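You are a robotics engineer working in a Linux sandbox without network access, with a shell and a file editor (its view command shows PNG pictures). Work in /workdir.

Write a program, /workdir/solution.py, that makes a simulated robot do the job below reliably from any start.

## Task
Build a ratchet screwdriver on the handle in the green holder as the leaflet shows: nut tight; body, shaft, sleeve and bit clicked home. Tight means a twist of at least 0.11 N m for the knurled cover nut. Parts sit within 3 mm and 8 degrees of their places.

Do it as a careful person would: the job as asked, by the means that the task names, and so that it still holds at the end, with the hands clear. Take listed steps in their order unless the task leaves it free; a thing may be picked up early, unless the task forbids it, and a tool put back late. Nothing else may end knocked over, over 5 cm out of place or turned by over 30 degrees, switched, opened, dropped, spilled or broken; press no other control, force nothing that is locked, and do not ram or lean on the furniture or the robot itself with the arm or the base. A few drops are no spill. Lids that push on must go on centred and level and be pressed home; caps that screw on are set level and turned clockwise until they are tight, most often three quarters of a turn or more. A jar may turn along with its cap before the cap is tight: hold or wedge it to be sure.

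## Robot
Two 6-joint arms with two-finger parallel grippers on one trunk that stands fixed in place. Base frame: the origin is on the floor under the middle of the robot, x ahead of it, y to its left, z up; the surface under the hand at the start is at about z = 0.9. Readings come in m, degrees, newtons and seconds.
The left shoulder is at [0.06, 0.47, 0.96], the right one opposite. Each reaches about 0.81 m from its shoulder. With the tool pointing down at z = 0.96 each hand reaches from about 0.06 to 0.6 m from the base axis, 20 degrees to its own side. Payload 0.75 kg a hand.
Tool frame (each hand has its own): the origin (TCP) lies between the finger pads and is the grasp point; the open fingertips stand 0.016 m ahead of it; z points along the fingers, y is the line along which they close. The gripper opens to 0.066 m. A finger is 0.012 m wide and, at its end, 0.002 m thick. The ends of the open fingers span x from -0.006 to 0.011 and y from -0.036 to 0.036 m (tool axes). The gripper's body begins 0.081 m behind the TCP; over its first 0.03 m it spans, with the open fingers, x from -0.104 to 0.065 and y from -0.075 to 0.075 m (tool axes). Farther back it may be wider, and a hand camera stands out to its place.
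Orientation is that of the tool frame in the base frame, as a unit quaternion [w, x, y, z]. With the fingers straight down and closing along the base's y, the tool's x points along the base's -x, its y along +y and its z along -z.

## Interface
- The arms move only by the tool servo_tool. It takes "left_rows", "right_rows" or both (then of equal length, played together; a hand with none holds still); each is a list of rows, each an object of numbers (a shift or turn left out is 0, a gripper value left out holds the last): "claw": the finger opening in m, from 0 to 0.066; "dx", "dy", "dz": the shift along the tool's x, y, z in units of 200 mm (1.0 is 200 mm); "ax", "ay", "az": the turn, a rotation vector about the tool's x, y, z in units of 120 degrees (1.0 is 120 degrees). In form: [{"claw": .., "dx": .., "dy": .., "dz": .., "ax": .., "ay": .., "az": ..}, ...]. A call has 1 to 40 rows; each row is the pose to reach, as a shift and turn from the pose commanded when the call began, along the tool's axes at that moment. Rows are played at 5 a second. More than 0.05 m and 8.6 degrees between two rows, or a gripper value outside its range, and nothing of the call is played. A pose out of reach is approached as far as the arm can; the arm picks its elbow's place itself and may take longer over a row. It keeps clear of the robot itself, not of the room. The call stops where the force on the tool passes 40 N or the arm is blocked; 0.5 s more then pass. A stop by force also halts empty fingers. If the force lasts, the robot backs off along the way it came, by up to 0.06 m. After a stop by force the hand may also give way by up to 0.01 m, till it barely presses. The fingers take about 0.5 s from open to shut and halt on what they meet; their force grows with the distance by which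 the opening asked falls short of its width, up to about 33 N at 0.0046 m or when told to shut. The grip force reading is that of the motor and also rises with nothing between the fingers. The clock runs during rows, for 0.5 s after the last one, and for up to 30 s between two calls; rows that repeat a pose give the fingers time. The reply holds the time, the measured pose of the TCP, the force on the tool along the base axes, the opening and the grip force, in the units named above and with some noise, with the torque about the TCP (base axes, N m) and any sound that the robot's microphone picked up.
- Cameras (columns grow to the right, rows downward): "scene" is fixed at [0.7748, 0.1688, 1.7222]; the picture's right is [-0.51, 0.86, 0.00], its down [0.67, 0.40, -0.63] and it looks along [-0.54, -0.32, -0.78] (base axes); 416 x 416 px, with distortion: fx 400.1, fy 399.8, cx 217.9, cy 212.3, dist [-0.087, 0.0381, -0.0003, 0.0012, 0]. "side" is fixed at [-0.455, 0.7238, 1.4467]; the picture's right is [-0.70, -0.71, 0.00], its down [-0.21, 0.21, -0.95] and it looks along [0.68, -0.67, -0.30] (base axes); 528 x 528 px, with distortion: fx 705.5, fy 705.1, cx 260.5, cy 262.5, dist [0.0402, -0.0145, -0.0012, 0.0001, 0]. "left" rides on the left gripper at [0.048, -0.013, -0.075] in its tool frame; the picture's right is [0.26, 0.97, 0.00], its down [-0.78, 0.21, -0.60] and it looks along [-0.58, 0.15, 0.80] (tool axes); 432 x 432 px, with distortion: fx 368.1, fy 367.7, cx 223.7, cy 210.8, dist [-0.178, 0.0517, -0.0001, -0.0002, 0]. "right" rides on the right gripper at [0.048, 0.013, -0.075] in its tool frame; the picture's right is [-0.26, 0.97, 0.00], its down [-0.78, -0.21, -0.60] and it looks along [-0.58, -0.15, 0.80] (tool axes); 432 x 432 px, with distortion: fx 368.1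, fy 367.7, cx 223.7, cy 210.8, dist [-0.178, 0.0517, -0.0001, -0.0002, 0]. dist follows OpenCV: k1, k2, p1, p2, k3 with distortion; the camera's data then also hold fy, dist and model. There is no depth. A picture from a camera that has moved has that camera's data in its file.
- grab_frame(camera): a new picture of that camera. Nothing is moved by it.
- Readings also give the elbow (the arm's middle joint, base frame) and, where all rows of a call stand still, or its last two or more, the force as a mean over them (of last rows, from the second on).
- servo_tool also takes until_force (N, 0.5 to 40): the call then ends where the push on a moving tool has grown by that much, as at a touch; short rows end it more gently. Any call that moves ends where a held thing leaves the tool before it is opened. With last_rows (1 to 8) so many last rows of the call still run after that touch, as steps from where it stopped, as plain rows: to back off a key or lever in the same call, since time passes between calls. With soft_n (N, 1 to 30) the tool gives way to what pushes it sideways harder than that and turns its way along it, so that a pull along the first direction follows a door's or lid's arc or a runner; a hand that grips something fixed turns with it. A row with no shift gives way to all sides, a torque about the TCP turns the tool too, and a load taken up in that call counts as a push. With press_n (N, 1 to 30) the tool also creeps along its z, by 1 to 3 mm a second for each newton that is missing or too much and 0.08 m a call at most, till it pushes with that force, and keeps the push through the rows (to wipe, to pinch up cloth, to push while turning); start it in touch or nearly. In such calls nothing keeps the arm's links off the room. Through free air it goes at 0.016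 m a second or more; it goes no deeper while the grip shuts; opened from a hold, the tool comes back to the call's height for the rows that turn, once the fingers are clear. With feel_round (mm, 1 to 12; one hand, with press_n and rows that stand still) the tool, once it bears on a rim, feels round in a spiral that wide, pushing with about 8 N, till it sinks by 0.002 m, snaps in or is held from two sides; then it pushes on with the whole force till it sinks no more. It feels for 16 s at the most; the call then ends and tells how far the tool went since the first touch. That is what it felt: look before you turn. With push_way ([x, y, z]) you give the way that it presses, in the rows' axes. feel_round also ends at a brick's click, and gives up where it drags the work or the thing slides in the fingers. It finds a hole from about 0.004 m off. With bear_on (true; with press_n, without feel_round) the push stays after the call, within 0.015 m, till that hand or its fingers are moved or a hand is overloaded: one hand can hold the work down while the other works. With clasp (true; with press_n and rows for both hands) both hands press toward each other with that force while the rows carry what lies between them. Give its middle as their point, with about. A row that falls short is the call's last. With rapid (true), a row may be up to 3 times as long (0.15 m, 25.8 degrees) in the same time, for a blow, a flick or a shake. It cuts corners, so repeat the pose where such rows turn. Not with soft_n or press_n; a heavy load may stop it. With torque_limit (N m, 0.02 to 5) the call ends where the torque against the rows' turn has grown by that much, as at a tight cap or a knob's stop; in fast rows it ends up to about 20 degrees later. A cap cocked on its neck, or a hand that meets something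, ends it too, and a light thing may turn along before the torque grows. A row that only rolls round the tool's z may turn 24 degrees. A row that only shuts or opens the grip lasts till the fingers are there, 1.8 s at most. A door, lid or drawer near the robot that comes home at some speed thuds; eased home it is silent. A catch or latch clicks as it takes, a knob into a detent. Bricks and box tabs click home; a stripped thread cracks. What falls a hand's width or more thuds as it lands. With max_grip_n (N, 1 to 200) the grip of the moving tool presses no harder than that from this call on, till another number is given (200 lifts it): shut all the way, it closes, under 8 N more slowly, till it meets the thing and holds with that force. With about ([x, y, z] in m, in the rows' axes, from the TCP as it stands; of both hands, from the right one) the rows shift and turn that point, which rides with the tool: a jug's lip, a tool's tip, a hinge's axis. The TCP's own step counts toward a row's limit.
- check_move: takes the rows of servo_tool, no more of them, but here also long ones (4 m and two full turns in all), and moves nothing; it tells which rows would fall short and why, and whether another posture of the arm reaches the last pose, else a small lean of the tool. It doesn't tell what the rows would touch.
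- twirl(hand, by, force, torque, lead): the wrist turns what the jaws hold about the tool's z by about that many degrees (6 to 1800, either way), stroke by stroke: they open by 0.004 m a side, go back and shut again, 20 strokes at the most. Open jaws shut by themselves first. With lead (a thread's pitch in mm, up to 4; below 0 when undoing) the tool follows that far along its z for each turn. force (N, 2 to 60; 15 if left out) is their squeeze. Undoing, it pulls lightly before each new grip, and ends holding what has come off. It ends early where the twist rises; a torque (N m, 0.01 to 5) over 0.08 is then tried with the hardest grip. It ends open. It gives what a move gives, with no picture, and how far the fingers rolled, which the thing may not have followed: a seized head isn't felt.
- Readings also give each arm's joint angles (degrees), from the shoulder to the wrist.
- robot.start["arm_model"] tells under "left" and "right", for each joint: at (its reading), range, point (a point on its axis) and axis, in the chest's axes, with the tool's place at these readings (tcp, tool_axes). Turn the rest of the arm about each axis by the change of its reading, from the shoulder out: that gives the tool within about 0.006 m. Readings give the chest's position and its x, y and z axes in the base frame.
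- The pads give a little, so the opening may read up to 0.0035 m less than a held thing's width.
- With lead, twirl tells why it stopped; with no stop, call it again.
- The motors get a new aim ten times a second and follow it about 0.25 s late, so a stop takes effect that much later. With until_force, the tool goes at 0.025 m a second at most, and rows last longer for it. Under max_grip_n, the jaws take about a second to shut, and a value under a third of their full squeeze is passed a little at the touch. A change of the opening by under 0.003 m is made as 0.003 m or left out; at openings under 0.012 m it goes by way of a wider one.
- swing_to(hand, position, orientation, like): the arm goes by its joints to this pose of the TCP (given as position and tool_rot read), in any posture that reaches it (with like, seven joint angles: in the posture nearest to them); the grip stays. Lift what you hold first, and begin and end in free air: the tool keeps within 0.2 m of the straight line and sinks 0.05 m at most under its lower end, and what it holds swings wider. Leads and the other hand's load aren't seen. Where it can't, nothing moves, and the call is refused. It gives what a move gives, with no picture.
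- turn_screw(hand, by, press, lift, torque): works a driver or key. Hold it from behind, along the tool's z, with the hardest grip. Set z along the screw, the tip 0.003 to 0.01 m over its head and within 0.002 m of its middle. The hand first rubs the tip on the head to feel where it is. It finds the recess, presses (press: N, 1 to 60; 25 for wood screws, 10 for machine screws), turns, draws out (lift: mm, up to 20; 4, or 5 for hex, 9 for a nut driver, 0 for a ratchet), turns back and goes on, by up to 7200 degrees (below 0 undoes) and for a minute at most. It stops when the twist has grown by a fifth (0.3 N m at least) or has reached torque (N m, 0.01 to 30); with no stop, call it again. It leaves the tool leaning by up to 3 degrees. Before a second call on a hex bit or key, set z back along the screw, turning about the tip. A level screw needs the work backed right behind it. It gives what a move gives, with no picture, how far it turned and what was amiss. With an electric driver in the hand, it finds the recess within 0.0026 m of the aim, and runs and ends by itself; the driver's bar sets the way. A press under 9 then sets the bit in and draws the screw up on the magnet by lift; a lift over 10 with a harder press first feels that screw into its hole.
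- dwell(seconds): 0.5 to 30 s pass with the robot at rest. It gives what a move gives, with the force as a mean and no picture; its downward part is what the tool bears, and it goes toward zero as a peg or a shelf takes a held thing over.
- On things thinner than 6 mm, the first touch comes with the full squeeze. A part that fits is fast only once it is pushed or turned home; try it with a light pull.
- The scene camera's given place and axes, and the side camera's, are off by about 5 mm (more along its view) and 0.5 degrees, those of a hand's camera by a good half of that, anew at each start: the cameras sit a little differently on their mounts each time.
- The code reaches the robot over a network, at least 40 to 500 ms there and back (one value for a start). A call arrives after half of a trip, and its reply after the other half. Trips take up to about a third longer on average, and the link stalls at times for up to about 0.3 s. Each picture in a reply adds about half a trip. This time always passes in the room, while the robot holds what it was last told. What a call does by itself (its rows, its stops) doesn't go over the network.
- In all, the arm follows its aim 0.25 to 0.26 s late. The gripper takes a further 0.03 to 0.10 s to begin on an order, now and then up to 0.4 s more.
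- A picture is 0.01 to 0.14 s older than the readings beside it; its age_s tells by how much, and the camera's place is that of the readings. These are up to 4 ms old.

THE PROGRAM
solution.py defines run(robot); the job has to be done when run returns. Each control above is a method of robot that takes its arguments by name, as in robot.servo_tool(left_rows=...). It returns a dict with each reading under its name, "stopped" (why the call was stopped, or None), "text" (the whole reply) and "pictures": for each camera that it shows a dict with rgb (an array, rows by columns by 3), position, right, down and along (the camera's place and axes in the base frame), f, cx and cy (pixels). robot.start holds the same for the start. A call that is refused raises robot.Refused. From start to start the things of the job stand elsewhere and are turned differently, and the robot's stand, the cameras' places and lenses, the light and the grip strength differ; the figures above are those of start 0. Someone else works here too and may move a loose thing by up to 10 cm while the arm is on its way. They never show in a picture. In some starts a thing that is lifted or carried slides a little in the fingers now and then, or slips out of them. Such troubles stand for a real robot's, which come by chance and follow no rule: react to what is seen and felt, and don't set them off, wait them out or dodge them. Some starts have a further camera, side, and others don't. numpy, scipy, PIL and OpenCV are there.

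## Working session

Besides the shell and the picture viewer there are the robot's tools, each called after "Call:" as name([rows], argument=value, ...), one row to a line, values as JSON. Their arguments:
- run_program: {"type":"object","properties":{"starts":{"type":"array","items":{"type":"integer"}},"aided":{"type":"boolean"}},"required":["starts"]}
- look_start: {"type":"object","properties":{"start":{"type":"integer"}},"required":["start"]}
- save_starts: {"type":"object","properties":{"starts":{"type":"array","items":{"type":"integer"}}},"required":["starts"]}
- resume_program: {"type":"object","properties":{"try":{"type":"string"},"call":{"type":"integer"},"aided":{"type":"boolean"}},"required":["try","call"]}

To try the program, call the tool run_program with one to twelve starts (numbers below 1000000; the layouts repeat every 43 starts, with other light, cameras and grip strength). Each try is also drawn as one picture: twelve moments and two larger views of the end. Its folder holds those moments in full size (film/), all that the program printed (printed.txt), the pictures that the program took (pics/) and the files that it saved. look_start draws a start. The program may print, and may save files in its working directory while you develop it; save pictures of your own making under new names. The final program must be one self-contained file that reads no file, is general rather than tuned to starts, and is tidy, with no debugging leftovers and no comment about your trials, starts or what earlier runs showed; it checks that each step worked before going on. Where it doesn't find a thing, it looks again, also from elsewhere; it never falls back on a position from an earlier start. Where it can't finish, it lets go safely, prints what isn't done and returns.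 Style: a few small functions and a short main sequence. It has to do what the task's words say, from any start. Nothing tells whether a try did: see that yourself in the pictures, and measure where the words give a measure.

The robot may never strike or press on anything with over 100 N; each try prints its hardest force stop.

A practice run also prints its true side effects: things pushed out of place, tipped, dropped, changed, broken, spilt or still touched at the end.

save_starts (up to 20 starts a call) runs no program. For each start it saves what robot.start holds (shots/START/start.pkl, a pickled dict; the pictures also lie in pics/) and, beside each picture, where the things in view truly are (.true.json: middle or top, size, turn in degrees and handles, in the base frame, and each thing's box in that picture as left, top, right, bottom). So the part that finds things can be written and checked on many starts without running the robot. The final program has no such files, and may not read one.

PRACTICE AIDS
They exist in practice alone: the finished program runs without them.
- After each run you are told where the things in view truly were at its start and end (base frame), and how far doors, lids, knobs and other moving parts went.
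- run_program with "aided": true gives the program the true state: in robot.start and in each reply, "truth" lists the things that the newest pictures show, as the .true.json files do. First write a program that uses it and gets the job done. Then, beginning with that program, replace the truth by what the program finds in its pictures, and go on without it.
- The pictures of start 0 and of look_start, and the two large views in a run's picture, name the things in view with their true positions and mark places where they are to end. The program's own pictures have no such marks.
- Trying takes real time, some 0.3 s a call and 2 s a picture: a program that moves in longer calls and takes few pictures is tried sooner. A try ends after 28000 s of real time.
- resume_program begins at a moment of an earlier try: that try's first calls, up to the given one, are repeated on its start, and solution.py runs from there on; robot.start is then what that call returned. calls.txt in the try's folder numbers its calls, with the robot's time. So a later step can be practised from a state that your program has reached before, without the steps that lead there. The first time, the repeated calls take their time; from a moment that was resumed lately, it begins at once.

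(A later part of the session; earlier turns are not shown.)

Call:
run_program(starts=[0,1,2,3,5,6,8,9,10,11,12,14], aided=true)

```text
start 0: the program ran to its end; ended at 1912 s after 945 calls; force stops 0; side effects: none; picture: runs/034_start0/film.png
truly, at the start (base frame, m): small bronze bush middle [0.365, 0.202, 0.931], turned -90.0 degrees; steel pawl middle [0.365, 0.157, 0.929], turned -90.0 degrees; steel pawl middle [0.365, 0.112, 0.929], turned -90.0 degrees; ratchet gear middle [0.425, 0.132, 0.932], turned -90.0 degrees; fluted selector collar middle [0.425, 0.034, 0.932], turned -90.0 degrees; rod magnet middle [0.365, 0.067, 0.928], turned -90.0 degrees; ratchet body middle [0.425, 0.192, 0.927], turned -90.0 degrees; knurled cover nut middle [0.425, -0.024, 0.934], turned -90.0 degrees; screwdriver shaft middle [0.425, 0.082, 0.95], turned -90.0 degrees; bit holder sleeve middle [0.365, 0.022, 0.94], turned -90.0 degrees; new cross-head bit middle [0.426, -0.101, 0.903], turned 69.0 degrees; deep nineteen millimetre socket middle [0.374, -0.581, 0.938], turned -99.0 degrees; beige parts board middle [0.395, 0.092, 0.912], turned -90.0 degrees; deep twenty-four millimetre socket middle [0.449, -0.581, 0.938], turned -79.0 degrees; short twelve millimetre socket middle [0.313, -0.639, 0.919], turned -96.0 degrees; short twenty-two millimetre socket middle [0.385, -0.638, 0.919], turned -98.0 degrees
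truly, at the end (base frame, m): small bronze bush middle [0.373, -0.17, 1.025], turned -128.0 degrees; steel pawl middle [0.373, -0.16, 1.033], turned 90.0 degrees; steel pawl middle [0.373, -0.18, 1.033], turned 90.0 degrees; ratchet gear middle [0.373, -0.17, 1.038], turned -89.0 degrees; fluted selector collar middle [0.373, -0.17, 1.026], turned -91.0 degrees; rod magnet middle [0.373, -0.17, 1.113], turned -122.0 degrees; ratchet body middle [0.373, -0.17, 1.017], turned -90.0 degrees; knurled cover nut middle [0.373, -0.17, 1.042], turned -90.0 degrees; screwdriver shaft middle [0.373, -0.17, 1.078], turned -89.0 degrees; bit holder sleeve middle [0.373, -0.17, 1.118], turned -102.0 degrees; new cross-head bit middle [0.286, -0.14, 0.903], turned -149.0 degrees; deep nineteen millimetre socket middle [0.374, -0.581, 0.938], turned -99.0 degrees; short twelve millimetre socket middle [0.313, -0.639, 0.919], turned -96.0 degrees; deep twenty-four millimetre socket middle [0.449, -0.581, 0.938], turned -79.0 degrees; short twenty-two millimetre socket middle [0.385, -0.638, 0.919], turned -98.0 degrees; deep seventeen millimetre socket middle [0.452, -0.639, 0.938], turned -78.0 degrees
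the bush does not go in
the hands find no way to take the bit to its place
the hands find no way to take the bit to its place
the hands find no way to take the bit to its place
the hands find no way to take the bit to its place
the hands find no way to take the bit to its place
the hands find no way to take the bit to its place
Not done: bit

start 1: the program ran to its end; ended at 1728 s after 779 calls; force stops 0; side effects: none; picture: runs/034_start1/film.png
truly, at the start (base frame, m): small bronze bush middle [0.366, 0.147, 0.931], turned -74.0 degrees; steel pawl middle [0.379, 0.104, 0.929], turned -74.0 degrees; steel pawl middle [0.392, 0.061, 0.929], turned -74.0 degrees; ratchet gear middle [0.443, 0.097, 0.932], turned -74.0 degrees; fluted selector collar middle [0.471, 0.003, 0.932], turned -74.0 degrees; ratchet body middle [0.426, 0.154, 0.927], turned -74.0 degrees; knurled cover nut middle [0.488, -0.053, 0.934], turned -74.0 degrees; screwdriver shaft middle [0.458, 0.049, 0.95], turned -74.0 degrees; bit holder sleeve middle [0.417, -0.026, 0.94], turned -74.0 degrees; new cross-head bit middle [0.395, -0.152, 0.903], turned 97.0 degrees; bare screwdriver handle middle [0.423, -0.22, 0.962], turned -90.0 degrees; beige parts board middle [0.426, 0.05, 0.912], turned -74.0 degrees; screwdriver leaflet middle [0.64, -0.25, 1.033], turned -90.0 degrees
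truly, at the end (base frame, m): small bronze bush middle [0.423, -0.22, 1.025], turned -152.0 degrees; steel pawl middle [0.423, -0.21, 1.033], turned 88.0 degrees; steel pawl middle [0.422, -0.23, 1.033], turned -90.0 degrees; ratchet gear middle [0.423, -0.22, 1.038], turned -91.0 degrees; fluted selector collar middle [0.423, -0.22, 1.026], turned -93.0 degrees; rod magnet middle [0.423, -0.22, 1.113], turned -156.0 degrees; ratchet body middle [0.423, -0.22, 1.017], turned -92.0 degrees; knurled cover nut middle [0.423, -0.22, 1.042], turned -98.0 degrees; screwdriver shaft middle [0.423, -0.22, 1.078], turned -91.0 degrees; bit holder sleeve middle [0.423, -0.22, 1.118], turned -93.0 degrees; new cross-head bit middle [0.423, -0.22, 1.132], turned 80.0 degrees; deep nineteen millimetre socket middle [0.424, -0.631, 0.938], turned -99.0 degrees; bare screwdriver handle middle [0.423, -0.22, 0.962], turned -93.0 degrees; short twelve millimetre socket middle [0.363, -0.689, 0.919], turned -96.0 degrees; deep twenty-four millimetre socket middle [0.499, -0.631, 0.938], turned -79.0 degrees; short twenty-two millimetre socket middle [0.435, -0.688, 0.919], turned -98.0 degrees
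the magnet is not where it was
the magnet is not where it was
the magnet is not where it was
the magnet is not where it was
the bit is not where it was

start 2: the program ran to its end; ended at 1561 s after 758 calls; force stops 1, the hardest at 40 N; side effects: none; picture: runs/034_start2/film.png
truly, at the start (base frame, m): small bronze bush middle [0.387, 0.071, 0.931], turned -83.0 degrees; steel pawl middle [0.392, 0.026, 0.929], turned -83.0 degrees; steel pawl middle [0.397, -0.019, 0.929], turned -83.0 degrees; ratchet gear middle [0.455, 0.008, 0.932], turned -83.0 degrees; fluted selector collar middle [0.466, -0.089, 0.932], turned -83.0 degrees; rod magnet middle [0.403, -0.063, 0.928], turned -83.0 degrees; ratchet body middle [0.448, 0.068, 0.927], turned -83.0 degrees; knurled cover nut middle [0.473, -0.147, 0.934], turned -83.0 degrees; screwdriver shaft middle [0.46, -0.042, 0.95], turned -83.0 degrees; bit holder sleeve middle [0.408, -0.108, 0.94], turned -83.0 degrees; new cross-head bit middle [0.484, -0.278, 0.903], turned 162.0 degrees; bare screwdriver handle middle [0.423, -0.32, 0.962], turned -90.0 degrees; beige parts board middle [0.43, -0.035, 0.912], turned -83.0 degrees
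truly, at the end (base frame, m): small bronze bush middle [0.422, -0.32, 1.025], turned -149.0 degrees; steel pawl middle [0.423, -0.31, 1.033], turned -90.0 degrees; steel pawl middle [0.423, -0.33, 1.033], turned -90.0 degrees; ratchet gear middle [0.422, -0.32, 1.038], turned -88.0 degrees; fluted selector collar middle [0.423, -0.32, 1.026], turned -90.0 degrees; rod magnet middle [0.422, -0.32, 1.113], turned -115.0 degrees; ratchet body middle [0.423, -0.32, 1.017], turned -90.0 degrees; knurled cover nut middle [0.423, -0.32, 1.042], turned -91.0 degrees; screwdriver shaft middle [0.422, -0.32, 1.078], turned -88.0 degrees; bit holder sleeve middle [0.422, -0.32, 1.118], turned -88.0 degrees; new cross-head bit middle [0.338, -0.389, 0.903], turned -111.0 degrees; bare screwdriver handle middle [0.423, -0.32, 0.962], turned -90.0 degrees; deep nineteen millimetre socket middle [0.424, -0.731, 0.938], turned -99.0 degrees; screwdriver leaflet middle [0.64, -0.35, 1.033], turned -90.0 degrees; deep twenty-four millimetre socket middle [0.499, -0.731, 0.938], turned -79.0 degrees; short twelve millimetre socket middle [0.363, -0.789, 0.919], turned -96.0 degrees
the hands find no way to take the bit to its place
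the hands find no way to take the bit to its place
the hands find no way to take the bit to its place
stopped in row 4 (right hand): the force on the tool passed its limit at 40 N (the readings are from after the stop); the commanded pose is now the measured one
the bit is not where it was
the bit is not where it was
Not done: bit

start 3: the program ran to its end; ended at 1841 s after 896 calls; force stops 0; side effects: none; picture: runs/034_start3/film.png
truly, at the start (base frame, m): small bronze bush middle [0.332, 0.205, 0.931], turned -90.0 degrees; steel pawl middle [0.332, 0.16, 0.929], turned -90.0 degrees; steel pawl middle [0.332, 0.115, 0.929], turned -90.0 degrees; ratchet gear middle [0.392, 0.136, 0.932], turned -90.0 degrees; fluted selector collar middle [0.392, 0.038, 0.932], turned -90.0 degrees; rod magnet middle [0.332, 0.07, 0.928], turned -90.0 degrees; ratchet body middle [0.392, 0.196, 0.927], turned -90.0 degrees; knurled cover nut middle [0.392, -0.02, 0.934], turned -90.0 degrees; screwdriver shaft middle [0.392, 0.086, 0.95], turned -90.0 degrees; bit holder sleeve middle [0.332, 0.025, 0.94], turned -90.0 degrees; new cross-head bit middle [0.356, -0.079, 0.903], turned -97.0 degrees; bare screwdriver handle middle [0.373, -0.17, 0.962], turned -90.0 degrees; beige parts board middle [0.362, 0.095, 0.912], turned -90.0 degrees; screwdriver leaflet middle [0.571, -0.199, 1.033], turned -86.0 degrees
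truly, at the end (base frame, m): small bronze bush middle [0.373, -0.169, 1.025], turned -147.0 degrees; steel pawl middle [0.373, -0.16, 1.033], turned 92.0 degrees; steel pawl middle [0.373, -0.18, 1.033], turned 90.0 degrees; ratchet gear middle [0.373, -0.17, 1.038], turned -84.0 degrees; fluted selector collar middle [0.373, -0.17, 1.026], turned -91.0 degrees; rod magnet middle [0.332, 0.07, 0.928], turned -90.0 degrees; ratchet body middle [0.373, -0.17, 1.017], turned -90.0 degrees; knurled cover nut middle [0.373, -0.17, 1.042], turned -106.0 degrees; screwdriver shaft middle [0.46, -0.171, 0.905], turned 178.0 degrees; bit holder sleeve middle [0.332, 0.025, 0.94], turned -90.0 degrees; new cross-head bit middle [0.356, -0.079, 0.903], turned -97.0 degrees; deep nineteen millimetre socket middle [0.374, -0.581, 0.938], turned -99.0 degrees; short twelve millimetre socket middle [0.313, -0.639, 0.919], turned -96.0 degrees; deep twenty-four millimetre socket middle [0.449, -0.581, 0.938], turned -79.0 degrees; short twenty-two millimetre socket middle [0.385, -0.638, 0.919], turned -98.0 degrees; deep seventeen millimetre socket middle [0.452, -0.639, 0.938], turned -78.0 degrees
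stopped in row 8 (left hand): the held thing left the tool; the commanded pose is now the measured one
the shaft does not go in
the shaft is not where it was
the hands find no way to take the shaft to its place
the hands find no way to take the shaft to its place
the hands find no way to take the shaft to its place
the hands find no way to take the shaft to its place
Not done: shaft, magnet, sleeve, bit

start 5: the program ran to its end; ended at 1863 s after 891 calls; force stops 0; side effects: none; picture: runs/034_start5/film.png
truly, at the start (base frame, m): small bronze bush middle [0.361, 0.263, 0.931], turned -92.0 degrees; steel pawl middle [0.359, 0.218, 0.929], turned -92.0 degrees; steel pawl middle [0.357, 0.173, 0.929], turned -92.0 degrees; ratchet gear middle [0.418, 0.19, 0.932], turned -92.0 degrees; fluted selector collar middle [0.414, 0.093, 0.932], turned -92.0 degrees; rod magnet middle [0.356, 0.128, 0.928], turned -92.0 degrees; ratchet body middle [0.42, 0.25, 0.927], turned -92.0 degrees; knurled cover nut middle [0.412, 0.035, 0.934], turned -92.0 degrees; screwdriver shaft middle [0.416, 0.14, 0.95], turned -92.0 degrees; bit holder sleeve middle [0.354, 0.083, 0.94], turned -92.0 degrees; new cross-head bit middle [0.478, -0.034, 0.903], turned 95.0 degrees; deep nineteen millimetre socket middle [0.424, -0.531, 0.938], turned -99.0 degrees; beige parts board middle [0.387, 0.152, 0.912], turned -92.0 degrees; short twelve millimetre socket middle [0.363, -0.589, 0.919], turned -96.0 degrees; short twenty-two millimetre socket middle [0.435, -0.588, 0.919], turned -98.0 degrees; short nineteen millimetre socket middle [0.363, -0.65, 0.919], turned -94.0 degrees
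truly, at the end (base frame, m): small bronze bush middle [0.423, -0.12, 1.025], turned -156.0 degrees; steel pawl middle [0.423, -0.11, 1.033], turned 90.0 degrees; steel pawl middle [0.423, -0.13, 1.033], turned 90.0 degrees; ratchet gear middle [0.423, -0.12, 1.038], turned -79.0 degrees; fluted selector collar middle [0.423, -0.12, 1.026], turned -92.0 degrees; rod magnet middle [0.423, -0.12, 1.113], turned -106.0 degrees; ratchet body middle [0.423, -0.12, 1.017], turned -90.0 degrees; knurled cover nut middle [0.423, -0.12, 1.042], turned -122.0 degrees; screwdriver shaft middle [0.423, -0.12, 1.078], turned -79.0 degrees; bit holder sleeve middle [0.423, -0.12, 1.118], turned -77.0 degrees; new cross-head bit middle [0.423, -0.12, 1.132], turned 163.0 degrees; deep nineteen millimetre socket middle [0.424, -0.531, 0.938], turned -99.0 degrees; short twelve millimetre socket middle [0.363, -0.589, 0.919], turned -96.0 degrees; short twenty-two millimetre socket middle [0.435, -0.588, 0.919], turned -98.0 degrees; short nineteen millimetre socket middle [0.363, -0.65, 0.919], turned -94.0 degrees; deep twenty-four millimetre socket middle [0.499, -0.531, 0.938], turned -79.0 degrees

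start 6: the program ran to its end; ended at 1960 s after 825 calls; force stops 0; side effects: none; picture: runs/034_start6/film.png
truly, at the start (base frame, m): small bronze bush middle [0.4, 0.18, 0.931], turned -94.0 degrees; steel pawl middle [0.397, 0.135, 0.929], turned -94.0 degrees; steel pawl middle [0.394, 0.09, 0.929], turned -94.0 degrees; ratchet gear middle [0.455, 0.105, 0.932], turned -94.0 degrees; fluted selector collar middle [0.448, 0.008, 0.932], turned -94.0 degrees; rod magnet middle [0.39, 0.045, 0.928], turned -94.0 degrees; ratchet body middle [0.459, 0.165, 0.927], turned -94.0 degrees; knurled cover nut middle [0.444, -0.05, 0.934], turned -94.0 degrees; screwdriver shaft middle [0.451, 0.055, 0.95], turned -94.0 degrees; bit holder sleeve middle [0.387, 0.0, 0.94], turned -94.0 degrees; new cross-head bit middle [0.514, -0.12, 0.903], turned 6.0 degrees; bare screwdriver handle middle [0.423, -0.22, 0.962], turned -90.0 degrees; beige parts board middle [0.422, 0.068, 0.912], turned -94.0 degrees; screwdriver leaflet middle [0.637, -0.268, 1.033], turned -90.0 degrees
truly, at the end (base frame, m): small bronze bush middle [0.423, -0.22, 1.025], turned -30.0 degrees; steel pawl middle [0.423, -0.21, 1.033], turned 88.0 degrees; steel pawl middle [0.423, -0.23, 1.033], turned 88.0 degrees; ratchet gear middle [0.423, -0.22, 1.038], turned -90.0 degrees; fluted selector collar middle [0.423, -0.22, 1.026], turned -94.0 degrees; rod magnet middle [0.423, -0.22, 1.113], turned -123.0 degrees; ratchet body middle [0.423, -0.22, 1.017], turned -92.0 degrees; knurled cover nut middle [0.423, -0.22, 1.042], turned -123.0 degrees; screwdriver shaft middle [0.423, -0.22, 1.078], turned -90.0 degrees; bit holder sleeve middle [0.423, -0.22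, 1.118], turned -90.0 degrees; new cross-head bit middle [0.358, -0.128, 0.903], turned -151.0 degrees; deep nineteen millimetre socket middle [0.424, -0.631, 0.938], turned -99.0 degrees; bare screwdriver handle middle [0.423, -0.22, 0.962], turned -92.0 degrees; short twelve millimetre socket middle [0.363, -0.689, 0.919], turned -96.0 degrees; deep twenty-four millimetre socket middle [0.499, -0.631, 0.938], turned -79.0 degrees; short twenty-two millimetre socket middle [0.435, -0.688, 0.919], turned -98.0 degrees
stopped in row 8 (right hand): the held thing left the tool; the commanded pose is now the measured one
the hands find no way to take the bit to its place
the hands find no way to take the bit to its place
the hands find no way to take the bit to its place
the hands find no way to take the bit to its place
the hands find no way to take the bit to its place
the hands find no way to take the bit to its place
Not done: bit

start 8: the program ran to its end; ended at 1598 s after 688 calls; force stops 0; side effects: none; picture: runs/034_start8/film.png
truly, at the start (base frame, m): small bronze bush middle [0.41, 0.228, 0.931], turned -87.0 degrees; steel pawl middle [0.412, 0.183, 0.929], turned -87.0 degrees; steel pawl middle [0.415, 0.138, 0.929], turned -87.0 degrees; ratchet gear middle [0.474, 0.162, 0.932], turned -87.0 degrees; fluted selector collar middle [0.479, 0.064, 0.932], turned -87.0 degrees; rod magnet middle [0.418, 0.093, 0.928], turned -87.0 degrees; ratchet body middle [0.47, 0.222, 0.927], turned -87.0 degrees; knurled cover nut middle [0.483, 0.006, 0.934], turned -87.0 degrees; screwdriver shaft middle [0.477, 0.112, 0.95], turned -87.0 degrees; bit holder sleeve middle [0.42, 0.049, 0.94], turned -87.0 degrees; new cross-head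 bit middle [0.409, -0.1, 0.903], turned 61.0 degrees; deep nineteen millimetre socket middle [0.424, -0.581, 0.938], turned -99.0 degrees; short twelve millimetre socket middle [0.363, -0.639, 0.919], turned -96.0 degrees; beige parts board middle [0.446, 0.12, 0.912], turned -87.0 degrees; deep twenty-four millimetre socket middle [0.499, -0.581, 0.938], turned -79.0 degrees; short twenty-two millimetre socket middle [0.435, -0.638, 0.919], turned -98.0 degrees
truly, at the end (base frame, m): small bronze bush middle [0.423, -0.17, 1.025], turned -122.0 degrees; steel pawl middle [0.423, -0.16, 1.033], turned 88.0 degrees; steel pawl middle [0.422, -0.18, 1.033], turned 91.0 degrees; ratchet gear middle [0.423, -0.17, 1.038], turned -91.0 degrees; fluted selector collar middle [0.423, -0.17, 1.026], turned -94.0 degrees; rod magnet middle [0.423, -0.17, 1.113], turned -125.0 degrees; ratchet body middle [0.423, -0.17, 1.017], turned -92.0 degrees; knurled cover nut middle [0.423, -0.17, 1.042], turned -122.0 degrees; screwdriver shaft middle [0.423, -0.17, 1.078], turned -91.0 degrees; bit holder sleeve middle [0.423, -0.17, 1.118], turned -93.0 degrees; new cross-head bit middle [0.409, -0.1, 0.903], turned 61.0 degrees; deep nineteen millimetre socket middle [0.424, -0.581, 0.938], turned -99.0 degrees; short twelve millimetre socket middle [0.363, -0.639, 0.919], turned -96.0 degrees; deep twenty-four millimetre socket middle [0.499, -0.581, 0.938], turned -79.0 degrees; short twenty-two millimetre socket middle [0.435, -0.638, 0.919], turned -98.0 degrees; short nineteen millimetre socket middle [0.363, -0.7, 0.919], turned -94.0 degrees
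the way is blocked
the way is blocked
the way is blocked
the way is blocked
the way is blocked
the way is blocked
Not done: bit

start 9: the program ran to its end; ended at 2694 s after 1332 calls; force stops 0; side effects: none; picture: runs/034_start9/film.png
truly, at the start (base frame, m): small bronze bush middle [0.413, 0.188, 0.931], turned -97.0 degrees; steel pawl middle [0.407, 0.143, 0.929], turned -97.0 degrees; steel pawl middle [0.401, 0.099, 0.929], turned -97.0 degrees; ratchet gear middle [0.463, 0.111, 0.932], turned -97.0 degrees; fluted selector collar middle [0.45, 0.014, 0.932], turned -97.0 degrees; rod magnet middle [0.395, 0.054, 0.928], turned -97.0 degrees; ratchet body middle [0.471, 0.17, 0.927], turned -97.0 degrees; knurled cover nut middle [0.443, -0.044, 0.934], turned -97.0 degrees; screwdriver shaft middle [0.457, 0.061, 0.95], turned -97.0 degrees; bit holder sleeve middle [0.389, 0.009, 0.94], turned -97.0 degrees; new cross-head bit middle [0.371, -0.192, 0.903], turned 93.0 degrees; bare screwdriver handle middle [0.423, -0.22, 0.962], turned -90.0 degrees; beige parts board middle [0.428, 0.075, 0.912], turned -97.0 degrees; screwdriver leaflet middle [0.634, -0.262, 1.033], turned -91.0 degrees
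truly, at the end (base frame, m): small bronze bush middle [0.423, -0.22, 1.025], turned -62.0 degrees; steel pawl middle [0.423, -0.21, 1.033], turned 87.0 degrees; steel pawl middle [0.422, -0.23, 1.033], turned 87.0 degrees; ratchet gear middle [0.423, -0.22, 1.038], turned -152.0 degrees; fluted selector collar middle [0.423, -0.22, 1.026], turned -94.0 degrees; ratchet body middle [0.423, -0.22, 1.017], turned -93.0 degrees; knurled cover nut middle [0.423, -0.22, 1.042], turned -140.0 degrees; screwdriver shaft middle [0.423, -0.22, 1.078], turned 148.0 degrees; bit holder sleeve middle [0.423, -0.22, 1.118], turned -98.0 degrees; new cross-head bit middle [0.423, -0.22, 1.132], turned 75.0 degrees; deep nineteen millimetre socket middle [0.424, -0.631, 0.938], turned -99.0 degrees; bare screwdriver handle middle [0.423, -0.22, 0.962], turned -93.0 degrees; short twelve millimetre socket middle [0.363, -0.689, 0.919], turned -96.0 degrees; deep twenty-four millimetre socket middle [0.499, -0.631, 0.938], turned -79.0 degrees; short twenty-two millimetre socket middle [0.435, -0.688, 0.919], turned -98.0 degrees; short nineteen millimetre socket middle [0.363, -0.75, 0.919], turned -94.0 degrees
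the shaft does not go in
the shaft does not go in
the bit is not where it was
the bit is not where it was

start 10: the program ran to its end; ended at 2356 s after 996 calls; force stops 0; side effects: none; picture: runs/034_start10/film.png
truly, at the start (base frame, m): small bronze bush middle [0.378, 0.283, 0.931], turned -90.0 degrees; steel pawl middle [0.378, 0.238, 0.929], turned -90.0 degrees; steel pawl middle [0.378, 0.193, 0.929], turned -90.0 degrees; ratchet gear middle [0.438, 0.213, 0.932], turned -90.0 degrees; fluted selector collar middle [0.437, 0.115, 0.932], turned -90.0 degrees; rod magnet middle [0.377, 0.148, 0.928], turned -90.0 degrees; ratchet body middle [0.438, 0.273, 0.927], turned -90.0 degrees; knurled cover nut middle [0.437, 0.057, 0.934], turned -90.0 degrees; screwdriver shaft middle [0.438, 0.163, 0.95], turned -90.0 degrees; bit holder sleeve middle [0.377, 0.103, 0.94], turned -90.0 degrees; new cross-head bit middle [0.479, 0.138, 0.903], turned 179.0 degrees; deep nineteen millimetre socket middle [0.424, -0.531, 0.938], turned -99.0 degrees; short twelve millimetre socket middle [0.363, -0.589, 0.919], turned -96.0 degrees; beige parts board middle [0.408, 0.173, 0.912], turned -90.0 degrees; short twenty-two millimetre socket middle [0.435, -0.588, 0.919], turned -98.0 degrees; short nineteen millimetre socket middle [0.363, -0.65, 0.919], turned -94.0 degrees
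truly, at the end (base frame, m): small bronze bush middle [0.423, -0.12, 1.025], turned -149.0 degrees; steel pawl middle [0.423, -0.11, 1.033], turned 89.0 degrees; steel pawl middle [0.422, -0.13, 1.033], turned 89.0 degrees; ratchet gear middle [0.423, -0.12, 1.038], turned -91.0 degrees; fluted selector collar middle [0.423, -0.12, 1.026], turned -93.0 degrees; rod magnet middle [0.423, -0.12, 1.113], turned -115.0 degrees; ratchet body middle [0.423, -0.12, 1.017], turned -91.0 degrees; knurled cover nut middle [0.423, -0.12, 1.042], turned -122.0 degrees; screwdriver shaft middle [0.423, -0.12, 1.078], turned -90.0 degrees; bit holder sleeve middle [0.423, -0.12, 1.118], turned -91.0 degrees; new cross-head bit middle [0.423, -0.12, 1.132], turned 30.0 degrees; deep nineteen millimetre socket middle [0.424, -0.531, 0.938], turned -99.0 degrees; short twelve millimetre socket middle [0.363, -0.589, 0.919], turned -96.0 degrees; short twenty-two millimetre socket middle [0.435, -0.588, 0.919], turned -98.0 degrees; short nineteen millimetre socket middle [0.363, -0.65, 0.919], turned -94.0 degrees; deep twenty-four millimetre socket middle [0.499, -0.531, 0.938], turned -79.0 degrees
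the bit is not to be seen

start 11: the program ran to its end; ended at 1681 s after 746 calls; force stops 0; side effects: none; picture: runs/034_start11/film.png
truly, at the start (base frame, m): small bronze bush middle [0.39, 0.162, 0.931], turned -90.0 degrees; steel pawl middle [0.39, 0.117, 0.929], turned -90.0 degrees; steel pawl middle [0.39, 0.072, 0.929], turned -90.0 degrees; ratchet gear middle [0.45, 0.092, 0.932], turned -90.0 degrees; fluted selector collar middle [0.449, -0.006, 0.932], turned -90.0 degrees; rod magnet middle [0.39, 0.027, 0.928], turned -90.0 degrees; ratchet body middle [0.45, 0.152, 0.927], turned -90.0 degrees; knurled cover nut middle [0.449, -0.064, 0.934], turned -90.0 degrees; screwdriver shaft middle [0.45, 0.042, 0.95], turned -90.0 degrees; bit holder sleeve middle [0.389, -0.018, 0.94], turned -90.0 degrees; new cross-head bit middle [0.466, -0.156, 0.903], turned 138.0 degrees; bare screwdriver handle middle [0.423, -0.22, 0.962], turned -90.0 degrees; beige parts board middle [0.42, 0.052, 0.912], turned -90.0 degrees; screwdriver leaflet middle [0.622, -0.247, 1.033], turned -91.0 degrees
truly, at the end (base frame, m): small bronze bush middle [0.423, -0.22, 1.025], turned -92.0 degrees; steel pawl middle [0.423, -0.21, 1.033], turned 90.0 degrees; steel pawl middle [0.423, -0.23, 1.033], turned 90.0 degrees; ratchet gear middle [0.423, -0.22, 1.038], turned -150.0 degrees; fluted selector collar middle [0.423, -0.22, 1.026], turned -92.0 degrees; rod magnet middle [0.423, -0.22, 1.113], turned -124.0 degrees; ratchet body middle [0.423, -0.22, 1.017], turned -90.0 degrees; knurled cover nut middle [0.423, -0.22, 1.042], turned 134.0 degrees; screwdriver shaft middle [0.423, -0.22, 1.078], turned -90.0 degrees;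 bit holder sleeve middle [0.423, -0.22, 1.118], turned -89.0 degrees; deep nineteen millimetre socket middle [0.424, -0.631, 0.938], turned -99.0 degrees; bare screwdriver handle middle [0.423, -0.22, 0.962], turned -91.0 degrees; short twelve millimetre socket middle [0.363, -0.689, 0.919], turned -96.0 degrees; deep twenty-four millimetre socket middle [0.499, -0.631, 0.938], turned -79.0 degrees; short twenty-two millimetre socket middle [0.435, -0.688, 0.919], turned -98.0 degrees; short nineteen millimetre socket middle [0.363, -0.75, 0.919], turned -94.0 degrees
the hands find no way to take the bit to its place
the hands find no way to take the bit to its place
the hands find no way to take the bit to its place
the hands find no way to take the bit to its place
the hands find no way to take the bit to its place
the hands find no way to take the bit to its place
Not done: bit

start 12: the program ran to its end; ended at 1750 s after 776 calls; force stops 0; side effects: none; picture: runs/034_start12/film.png
truly, at the start (base frame, m): small bronze bush middle [0.407, 0.189, 0.931], turned -102.0 degrees; steel pawl middle [0.398, 0.145, 0.929], turned -102.0 degrees; steel pawl middle [0.388, 0.101, 0.929], turned -102.0 degrees; ratchet gear middle [0.451, 0.108, 0.932], turned -102.0 degrees; fluted selector collar middle [0.43, 0.012, 0.932], turned -102.0 degrees; rod magnet middle [0.379, 0.057, 0.928], turned -102.0 degrees; ratchet body middle [0.464, 0.167, 0.927], turned -102.0 degrees; knurled cover nut middle [0.418, -0.044, 0.934], turned -102.0 degrees; screwdriver shaft middle [0.44, 0.059, 0.95], turned -102.0 degrees; bit holder sleeve middle [0.369, 0.013, 0.94], turned -102.0 degrees; new cross-head bit middle [0.346, -0.105, 0.903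], turned -152.0 degrees; bare screwdriver handle middle [0.423, -0.22, 0.962], turned -90.0 degrees; beige parts board middle [0.413, 0.075, 0.912], turned -102.0 degrees
truly, at the end (base frame, m): small bronze bush middle [0.422, -0.22, 1.025], turned 180.0 degrees; steel pawl middle [0.422, -0.21, 1.033], turned 90.0 degrees; steel pawl middle [0.422, -0.23, 1.033], turned 90.0 degrees; ratchet gear middle [0.422, -0.22, 1.038], turned -149.0 degrees; fluted selector collar middle [0.423, -0.22, 1.026], turned -90.0 degrees; rod magnet middle [0.422, -0.22, 1.113], turned -120.0 degrees; ratchet body middle [0.423, -0.22, 1.017], turned -90.0 degrees; knurled cover nut middle [0.423, -0.22, 1.042], turned -120.0 degrees; screwdriver shaft middle [0.422, -0.22, 1.078], turned -89.0 degrees; bit holder sleeve middle [0.422, -0.22, 1.118], turned -151.0 degrees; new cross-head bit middle [0.346, -0.105, 0.903], turned -152.0 degrees; deep nineteen millimetre socket middle [0.424, -0.631, 0.938], turned -99.0 degrees; bare screwdriver handle middle [0.423, -0.22, 0.962], turned -90.0 degrees; short twelve millimetre socket middle [0.363, -0.689, 0.919], turned -96.0 degrees; deep twenty-four millimetre socket middle [0.499, -0.631, 0.938], turned -79.0 degrees; short twenty-two millimetre socket middle [0.435, -0.688, 0.919], turned -98.0 degrees
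the hands find no way to take the bit to its place
the hands find no way to take the bit to its place
the hands find no way to take the bit to its place
the hands find no way to take the bit to its place
the hands find no way to take the bit to its place
the hands find no way to take the bit to its place
Not done: bit

start 14: the program ran to its end; ended at 1641 s after 700 calls; force stops 0; side effects: none; picture: runs/034_start14/film.png
truly, at the start (base frame, m): small bronze bush middle [0.388, 0.137, 0.931], turned -97.0 degrees; steel pawl middle [0.382, 0.093, 0.929], turned -97.0 degrees; steel pawl middle [0.377, 0.048, 0.929], turned -97.0 degrees; ratchet gear middle [0.439, 0.06, 0.932], turned -97.0 degrees; fluted selector collar middle [0.427, -0.037, 0.932], turned -97.0 degrees; rod magnet middle [0.371, 0.003, 0.928], turned -97.0 degrees; ratchet body middle [0.446, 0.12, 0.927], turned -97.0 degrees; knurled cover nut middle [0.419, -0.094, 0.934], turned -97.0 degrees; screwdriver shaft middle [0.432, 0.011, 0.95], turned -97.0 degrees; bit holder sleeve middle [0.365, -0.041, 0.94], turned -97.0 degrees; new cross-head bit middle [0.513, -0.087, 0.903], turned -173.0 degrees; bare screwdriver handle middle [0.423, -0.22, 0.962], turned -90.0 degrees; beige parts board middle [0.404, 0.024, 0.912], turned -97.0 degrees; screwdriver leaflet middle [0.64, -0.25, 1.033], turned -90.0 degrees
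truly, at the end (base frame, m): small bronze bush middle [0.422, -0.22, 1.025], turned -122.0 degrees; steel pawl middle [0.423, -0.21, 1.033], turned 89.0 degrees; steel pawl middle [0.422, -0.23, 1.033], turned 89.0 degrees; ratchet gear middle [0.422, -0.22, 1.038], turned -90.0 degrees; fluted selector collar middle [0.423, -0.22, 1.026], turned -91.0 degrees; ratchet body middle [0.423, -0.22, 1.017], turned -91.0 degrees; knurled cover nut middle [0.423, -0.22, 1.042], turned -135.0 degrees; screwdriver shaft middle [0.422, -0.22, 1.078], turned -90.0 degrees; bit holder sleeve middle [0.422, -0.22, 1.118], turned -91.0 degrees; new cross-head bit middle [0.513, -0.089, 0.903], turned -165.0 degrees; deep nineteen millimetre socket middle [0.424, -0.631, 0.938], turned -99.0 degrees; bare screwdriver handle middle [0.423, -0.22, 0.962], turned -90.0 degrees; short twelve millimetre socket middle [0.363, -0.689, 0.919], turned -96.0 degrees; deep twenty-four millimetre socket middle [0.499, -0.631, 0.938], turned -79.0 degrees; short twenty-two millimetre socket middle [0.435, -0.688, 0.919], turned -98.0 degrees; short nineteen millimetre socket middle [0.363, -0.75, 0.919], turned -94.0 degrees
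the hands find no way to take the bit to its place
the hands find no way to take the bit to its place
the hands find no way to take the bit to its place
the hands find no way to take the bit to its place
the fingers have missed the bit
the fingers have missed the bit
Not done: bit
```

```bash
cd /workdir/runs; for s in 0 2 6 8; do echo "=== $s"; grep -E "^ plan bit|^ plan none|^ found" 034_start$s/log.txt | head -4| cut -c1-200; sed -n '/^MOUNT bit/,$p' 034_start$s/log.txt | cut -c1-190 | head -36; done
```

```text
=== 0
 found [ 0.418 -0.104  0.902] T [0.426, -0.101] y69 t90 z0.9
 plan none
 plan bit right cost 315 lean 0 2 w17 to table  [0.296, -0.158, 0.903] [45, 35, 66, 0, 79, -149] [55, 12, 102, -2, 66, 116] 70s
 found [ 0.296 -0.157  0.901] T [0.286, -0.14] y-149 t90 z0.9
MOUNT bit call 915 clock 1831.2 real 1397
 plan none
!! the hands find no way to take the bit to its place call 915
 recover [None, None] [0.0, 16.8]
MOUNT bit call 918 clock 1841.8 real 1409
 find bit
   look 188 r d4.0 [0.1 1.1 -1.8 0.3 -0.4 -0.1] 0.73  bit:0.55 [2.6 -0.2 0.1 0.5 -1.1 -0.1] T [0.286, -0.14] y-149 t90 z0.9
   look 189 r d0.5 [-0.1 -0.0 -0.0 0.0 -0.0 -0.0] 0.75  bit:0.61 [0.1 0.0 -0.2 -0.0 -0.1 -0.3] T [0.286, -0.14] y-149 t90 z0.9
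    among 59 [0.1 -0.0 -0.5 0.0 -0.1 -0.8] yaw 39
 found [ 0.296 -0.156  0.901] T [0.286, -0.14] y-149 t90 z0.9
 plan none
!! the hands find no way to take the bit to its place call 920
 recover [None, None] [66.0, 16.8]
MOUNT bit call 923 clock 1857.2 real 1421
 find bit
   look 190 r d0.7 [-0.2 -0.0 -0.3 0.0 -0.0 0.0] 0.76  bit:0.64 [0.9 0.4 -1.0 0.3 -1.0 -0.0] T [0.286, -0.14] y-149 t90 z0.9
   look 191 r d0.5 [-0.0 -0.0 -0.0 0.0 -0.0 -0.0] 0.77  bit:0.63 [0.0 0.0 -0.1 -0.0 -0.1 -0.1] T [0.286, -0.14] y-149 t90 z0.9
    among 63 [0.1 -0.0 -0.2 -0.0 -0.2 -0.2] yaw 32
 found [ 0.297 -0.156  0.9  ] T [0.286, -0.14] y-149 t90 z0.9
 plan none
!! the hands find no way to take the bit to its place call 925
 recover [None, None] [66.0, 16.8]
MOUNT bit call 928 clock 1868.8 real 1431
 find bit
   look 192 r d0.9 [-0.8 -0.1 0.3 0.2 -0.1 0.1] 0.77  bit:0.61 [0.2 -0.3 0.1 -0.5 -0.2 -0.6] T [0.286, -0.14] y-149 t90 z0.9
   look 193 r d0.5 [-0.0 -0.0 0.1 0.0 0.0 0.0] 0.78  bit:0.60 [-0.0 0.0 -0.0 -0.0 -0.0 -0.1] T [0.286, -0.14] y-149 t90 z0.9
    among 60 [-0.0 0.0 -0.0 -0.1 0.0 -0.2] yaw 25
 found [ 0.297 -0.156  0.9  ] T [0.286, -0.14] y-149 t90 z0.9
 plan none
!! the hands find no way to take the bit to its place call 930
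 recover [None, None] [66.0, 16.8]
MOUNT bit call 933 clock 1880.7 real 1443
 find bit
   look 194 r d1.2 [0.4 0.1 -0.4 0.1 -0.0 -0.1] 0.75  bit:0.63 [0.9 0.5 -0.6 0.2 -0.9 -0.1] T [0.286, -0.14] y-149 t90 z0.9
   look 195 r d0.5 [-0.0 -0.0 -0.0 -0.0 -0.0 -0.0] 0.75  bit:0.63 [0.0 0.0 -0.1 0.0 -0.1 0.0] T [0.286, -0.14] y-149 t90 z0.9
    among 63 [0.0 0.0 -0.2 0.0 -0.2 -0.0] yaw 23
=== 2
 found [ 0.479 -0.285  0.903] T [0.484, -0.278] y162 t90 z0.9
 plan none
 plan none
 plan none
MOUNT bit call 519 clock 1040.3 real 922
 plan none
!! the hands find no way to take the bit to its place call 519
 recover [None, None] [0.0, 36.7]
MOUNT bit call 522 clock 1051.2 real 931
 find bit
   look 121 r d4.0 [-1.0 0.2 0.6 0.2 -0.3 0.2] 0.77  bit:0.68 [-0.5 -1.4 -0.1 -0.7 -1.9 0.7] T [0.484, -0.278] y162 t90 z0.9
   look 122 r d0.5 [-0.0 0.0 0.0 0.0 -0.0 0.0] 0.77  bit:0.69 [0.0 -0.0 -0.0 -0.1 -0.2 -0.1] T [0.484, -0.278] y162 t90 z0.9
    among 68 [0.0 -0.0 -0.1 -0.1 -0.4 0.0] yaw -76
 found [ 0.478 -0.285  0.903] T [0.484, -0.278] y162 t90 z0.9
 plan none
!! the hands find no way to take the bit to its place call 525
 recover [None, None] [65.6, 36.7]
MOUNT bit call 528 clock 1071.7 real 944
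 find bit
   look 123 r d1.6 [-0.4 0.5 0.0 -0.1 -0.1 -0.5] 0.65  bit:0.71 [0.1 0.5 0.4 -0.1 -0.4 -0.3] T [0.484, -0.278] y162 t90 z0.9
   look 124 r d0.5 [0.0 -0.0 0.0 -0.0 -0.0 -0.0] 0.66  bit:0.69 [-0.0 0.0 0.1 -0.0 -0.0 -0.0] T [0.484, -0.278] y162 t90 z0.9
    among 71 [-0.0 0.0 0.1 -0.1 -0.0 -0.0] yaw -66
 found [ 0.479 -0.284  0.903] T [0.484, -0.278] y162 t90 z0.9
 plan none
!! the hands find no way to take the bit to its place call 530
 recover [None, None] [65.6, 36.7]
MOUNT bit call 533 clock 1084.7 real 955
 find bit
   look 125 r d0.9 [-0.1 -0.1 0.3 0.0 -0.3 0.2] 0.70  bit:0.80 [0.3 0.1 0.1 0.0 -0.0 0.3] T [0.484, -0.278] y162 t90 z0.9
   look 126 r d0.5 [-0.0 -0.0 0.0 0.0 -0.1 0.0] 0.73  bit:0.81 [0.0 0.0 0.0 -0.0 0.0 0.0] T [0.484, -0.278] y162 t90 z0.9
    among 80 [0.0 0.0 0.1 0.0 -0.0 0.0] yaw -65
 found [ 0.479 -0.284  0.903] T [0.484, -0.278] y162 t90 z0.9
 plan bit right cost 216 lean -25 66 w13 to table up [0.436, -0.104, 0.925] [34, 36, 68, -20, 91, -52] [66, 33, 88, -72, 74, 117] 7s
   look 127 r d4.0 [1.9 1.3 1.1 0.1 0.7 -0.2] 0.74  bit:0.69 [-0.5 -0.1 0.0 0.0 0.2 0.6] T [0.484, -0.278] y162 t90 z0.9
   look 128 r d0.9 [-0.1 0.3 -0.2 0.0 0.0 0.0] 0.72  bit:0.65 [0.0 -0.1 0.0 0.0 0.1 -0.2] T [0.484, -0.278] y162 t90 z0.9
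   look 129 r d0.6 [-0.1 0.1 0.2 0.0 0.0 0.0] 0.69  bit:0.64 [0.0 -0.0 0.0 0.0 0.1 0.2] T [0.484, -0.278] y162 t90 z0.9
  picked F[3.7, 3.0, 1.0] w5.8
   look 130 r d4.0 [2.5 0.1 2.5 0.5 0.5 0.1] 0.68 board:0.70 bit:0.78 [0.7 0.1 1.0 1.9 -1.1 0.8] T [0.44, -0.11] y67 t0 z0.945
   look 131 r d0.8 [0.1 0.1 0.1 -0.1 0.0 0.0] 0.66 board:0.63 bit:0.81 [0.0 0.0 0.1 0.3 -0.1 0.1] T [0.438, -0.109] y69 t1 z0.934
  release [-0.8 0.2 -0.4 -0.9 0.5 -0.7] F[1.3, 2.5, 2.9] w5.8
=== 6
 found [ 0.516 -0.103  0.903] T [0.514, -0.12] y6 t90 z0.9
 plan none
 plan bit right cost 301 lean -15 -14 w25 to table  [0.368, -0.137, 0.903] [41, 39, 60, -9, 69, -142] [47, 34, 69, 4, 91, 16] 33s
 found [ 0.48  -0.177  0.902] T [0.48, -0.168] y168 t90 z0.898
MOUNT bit call 795 clock 1868.5 real 1379
 plan none
!! the hands find no way to take the bit to its place call 795
 recover [None, None] [0.0, 16.8]
MOUNT bit call 798 clock 1880.0 real 1397
 find bit
   look 167 r d4.0 [-0.1 -0.2 0.6 0.0 0.0 -0.0] 0.83  bit:0.72 [1.1 2.3 -0.3 0.3 -2.1 -0.9] T [0.358, -0.128] y-151 t90 z0.898
   look 168 r d0.5 [-0.0 -0.0 -0.0 0.0 -0.0 -0.0] 0.85  bit:0.73 [0.0 0.0 -0.1 0.0 -0.2 -0.1] T [0.358, -0.128] y-151 t90 z0.898
    among 73 [0.1 0.0 -0.2 0.0 -0.4 -0.1] yaw 2
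 found [ 0.369 -0.135  0.9  ] T [0.358, -0.128] y-151 t90 z0.898
 plan none
!! the hands find no way to take the bit to its place call 800
 recover [None, None] [65.8, 16.8]
MOUNT bit call 803 clock 1897.6 real 1409
 find bit
   look 169 r d1.2 [-0.1 -0.0 -0.3 0.0 -0.1 0.0] 0.86  bit:0.75 [0.3 -0.9 0.2 -0.1 -0.2 -0.2] T [0.358, -0.128] y-151 t90 z0.898
   look 170 r d0.5 [0.0 0.0 -0.0 0.0 -0.0 -0.0] 0.87  bit:0.74 [-0.0 -0.0 0.0 -0.0 -0.0 -0.0] T [0.358, -0.128] y-151 t90 z0.898
    among 74 [-0.0 -0.0 0.0 -0.0 -0.1 -0.0] yaw 0
 found [ 0.37  -0.136  0.9  ] T [0.358, -0.128] y-151 t90 z0.898
 plan none
!! the hands find no way to take the bit to its place call 805
 recover [None, None] [65.8, 16.8]
MOUNT bit call 808 clock 1911.5 real 1423
 find bit
   look 171 r d0.7 [0.1 0.1 -0.1 -0.0 0.1 -0.0] 0.85  bit:0.72 [-0.4 0.3 0.0 -0.3 -0.2 -0.1] T [0.358, -0.128] y-151 t90 z0.898
   look 172 r d0.5 [0.0 0.0 -0.0 0.0 0.0 0.0] 0.85  bit:0.72 [-0.0 -0.0 0.0 -0.0 -0.0 -0.0] T [0.358, -0.128] y-151 t90 z0.898
    among 72 [-0.0 0.0 0.0 -0.1 -0.1 -0.0] yaw -3
 found [ 0.369 -0.135  0.9  ] T [0.358, -0.128] y-151 t90 z0.898
 plan none
!! the hands find no way to take the bit to its place call 810
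 recover [None, None] [65.8, 16.8]
MOUNT bit call 813 clock 1924.6 real 1435
 find bit
   look 173 r d1.2 [0.0 0.1 -0.2 -0.0 0.1 -0.0] 0.85  bit:0.74 [0.3 -0.6 -0.1 0.3 -0.5 -0.2] T [0.358, -0.128] y-151 t90 z0.898
   look 174 r d0.5 [-0.0 -0.0 -0.0 -0.0 -0.0 -0.0] 0.85  bit:0.75 [0.0 0.0 -0.0 0.0 -0.0 -0.0] T [0.358, -0.128] y-151 t90 z0.898
    among 74 [0.0 0.0 -0.0 0.0 -0.1 -0.0] yaw -0
=== 8
 found [ 0.4   -0.095  0.905] T [0.409, -0.1] y61 t90 z0.9
 plan bit right cost 241 lean 10 9 w8 to table  [0.342, -0.114, 0.903] [50, 32, 71, -10, 75, 82] [50, 21, 90, 8, 64, -53] 87s
 plan bit right cost 242 lean 10 9 w8 to table  [0.342, -0.115, 0.903] [50, 32, 71, -10, 75, 81] [50, 20, 90, 8, 64, -53] 28s
 plan bit right cost 242 lean 10 9 w8 to table  [0.342, -0.115, 0.903] [50, 32, 71, -10, 75, 81] [50, 20, 90, 8, 64, -53] 27s
MOUNT bit call 668 clock 1476.0 real 1111
 plan bit right cost 242 lean 10 9 w8 to table  [0.342, -0.115, 0.903] [50, 32, 71, -10, 75, 81] [50, 20, 90, 8, 64, -53] 28s
!! the way is blocked call 668
 recover [None, None] [0.0, 16.5]
MOUNT bit call 671 clock 1495.7 real 1147
 plan bit right cost 242 lean 10 9 w8 to table  [0.342, -0.115, 0.903] [50, 32, 71, -10, 75, 81] [50, 20, 90, 8, 64, -53] 27s
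!! the way is blocked call 671
 recover [None, None] [6.1, 16.5]
MOUNT bit call 674 clock 1515.0 real 1181
 plan bit right cost 242 lean 10 9 w8 to table  [0.342, -0.115, 0.903] [50, 32, 71, -10, 75, 81] [50, 20, 90, 8, 64, -53] 34s
!! the way is blocked call 674
 recover [None, None] [12.0, 16.5]
MOUNT bit call 677 clock 1534.0 real 1221
 plan bit right cost 242 lean 10 9 w8 to table  [0.342, -0.115, 0.903] [50, 32, 71, -10, 75, 81] [50, 20, 90, 8, 64, -53] 47s
!! the way is blocked call 677
 recover [None, None] [17.9, 16.5]
MOUNT bit call 680 clock 1552.5 real 1275
 plan bit right cost 242 lean 10 9 w8 to table  [0.342, -0.115, 0.903] [50, 32, 71, -10, 75, 81] [50, 20, 90, 8, 64, -53] 50s
!! the way is blocked call 680
 recover [None, None] [24.0, 16.5]
MOUNT bit call 683 clock 1571.8 real 1333
 plan bit right cost 242 lean 10 9 w8 to table  [0.342, -0.115, 0.903] [50, 32, 71, -10, 75, 81] [50, 20, 90, 8, 64, -53] 42s
!! the way is blocked call 683
!! Not done: bit call 683
 recover [None, None] [30.1, 16.5]
END calls 688 real 1383
```

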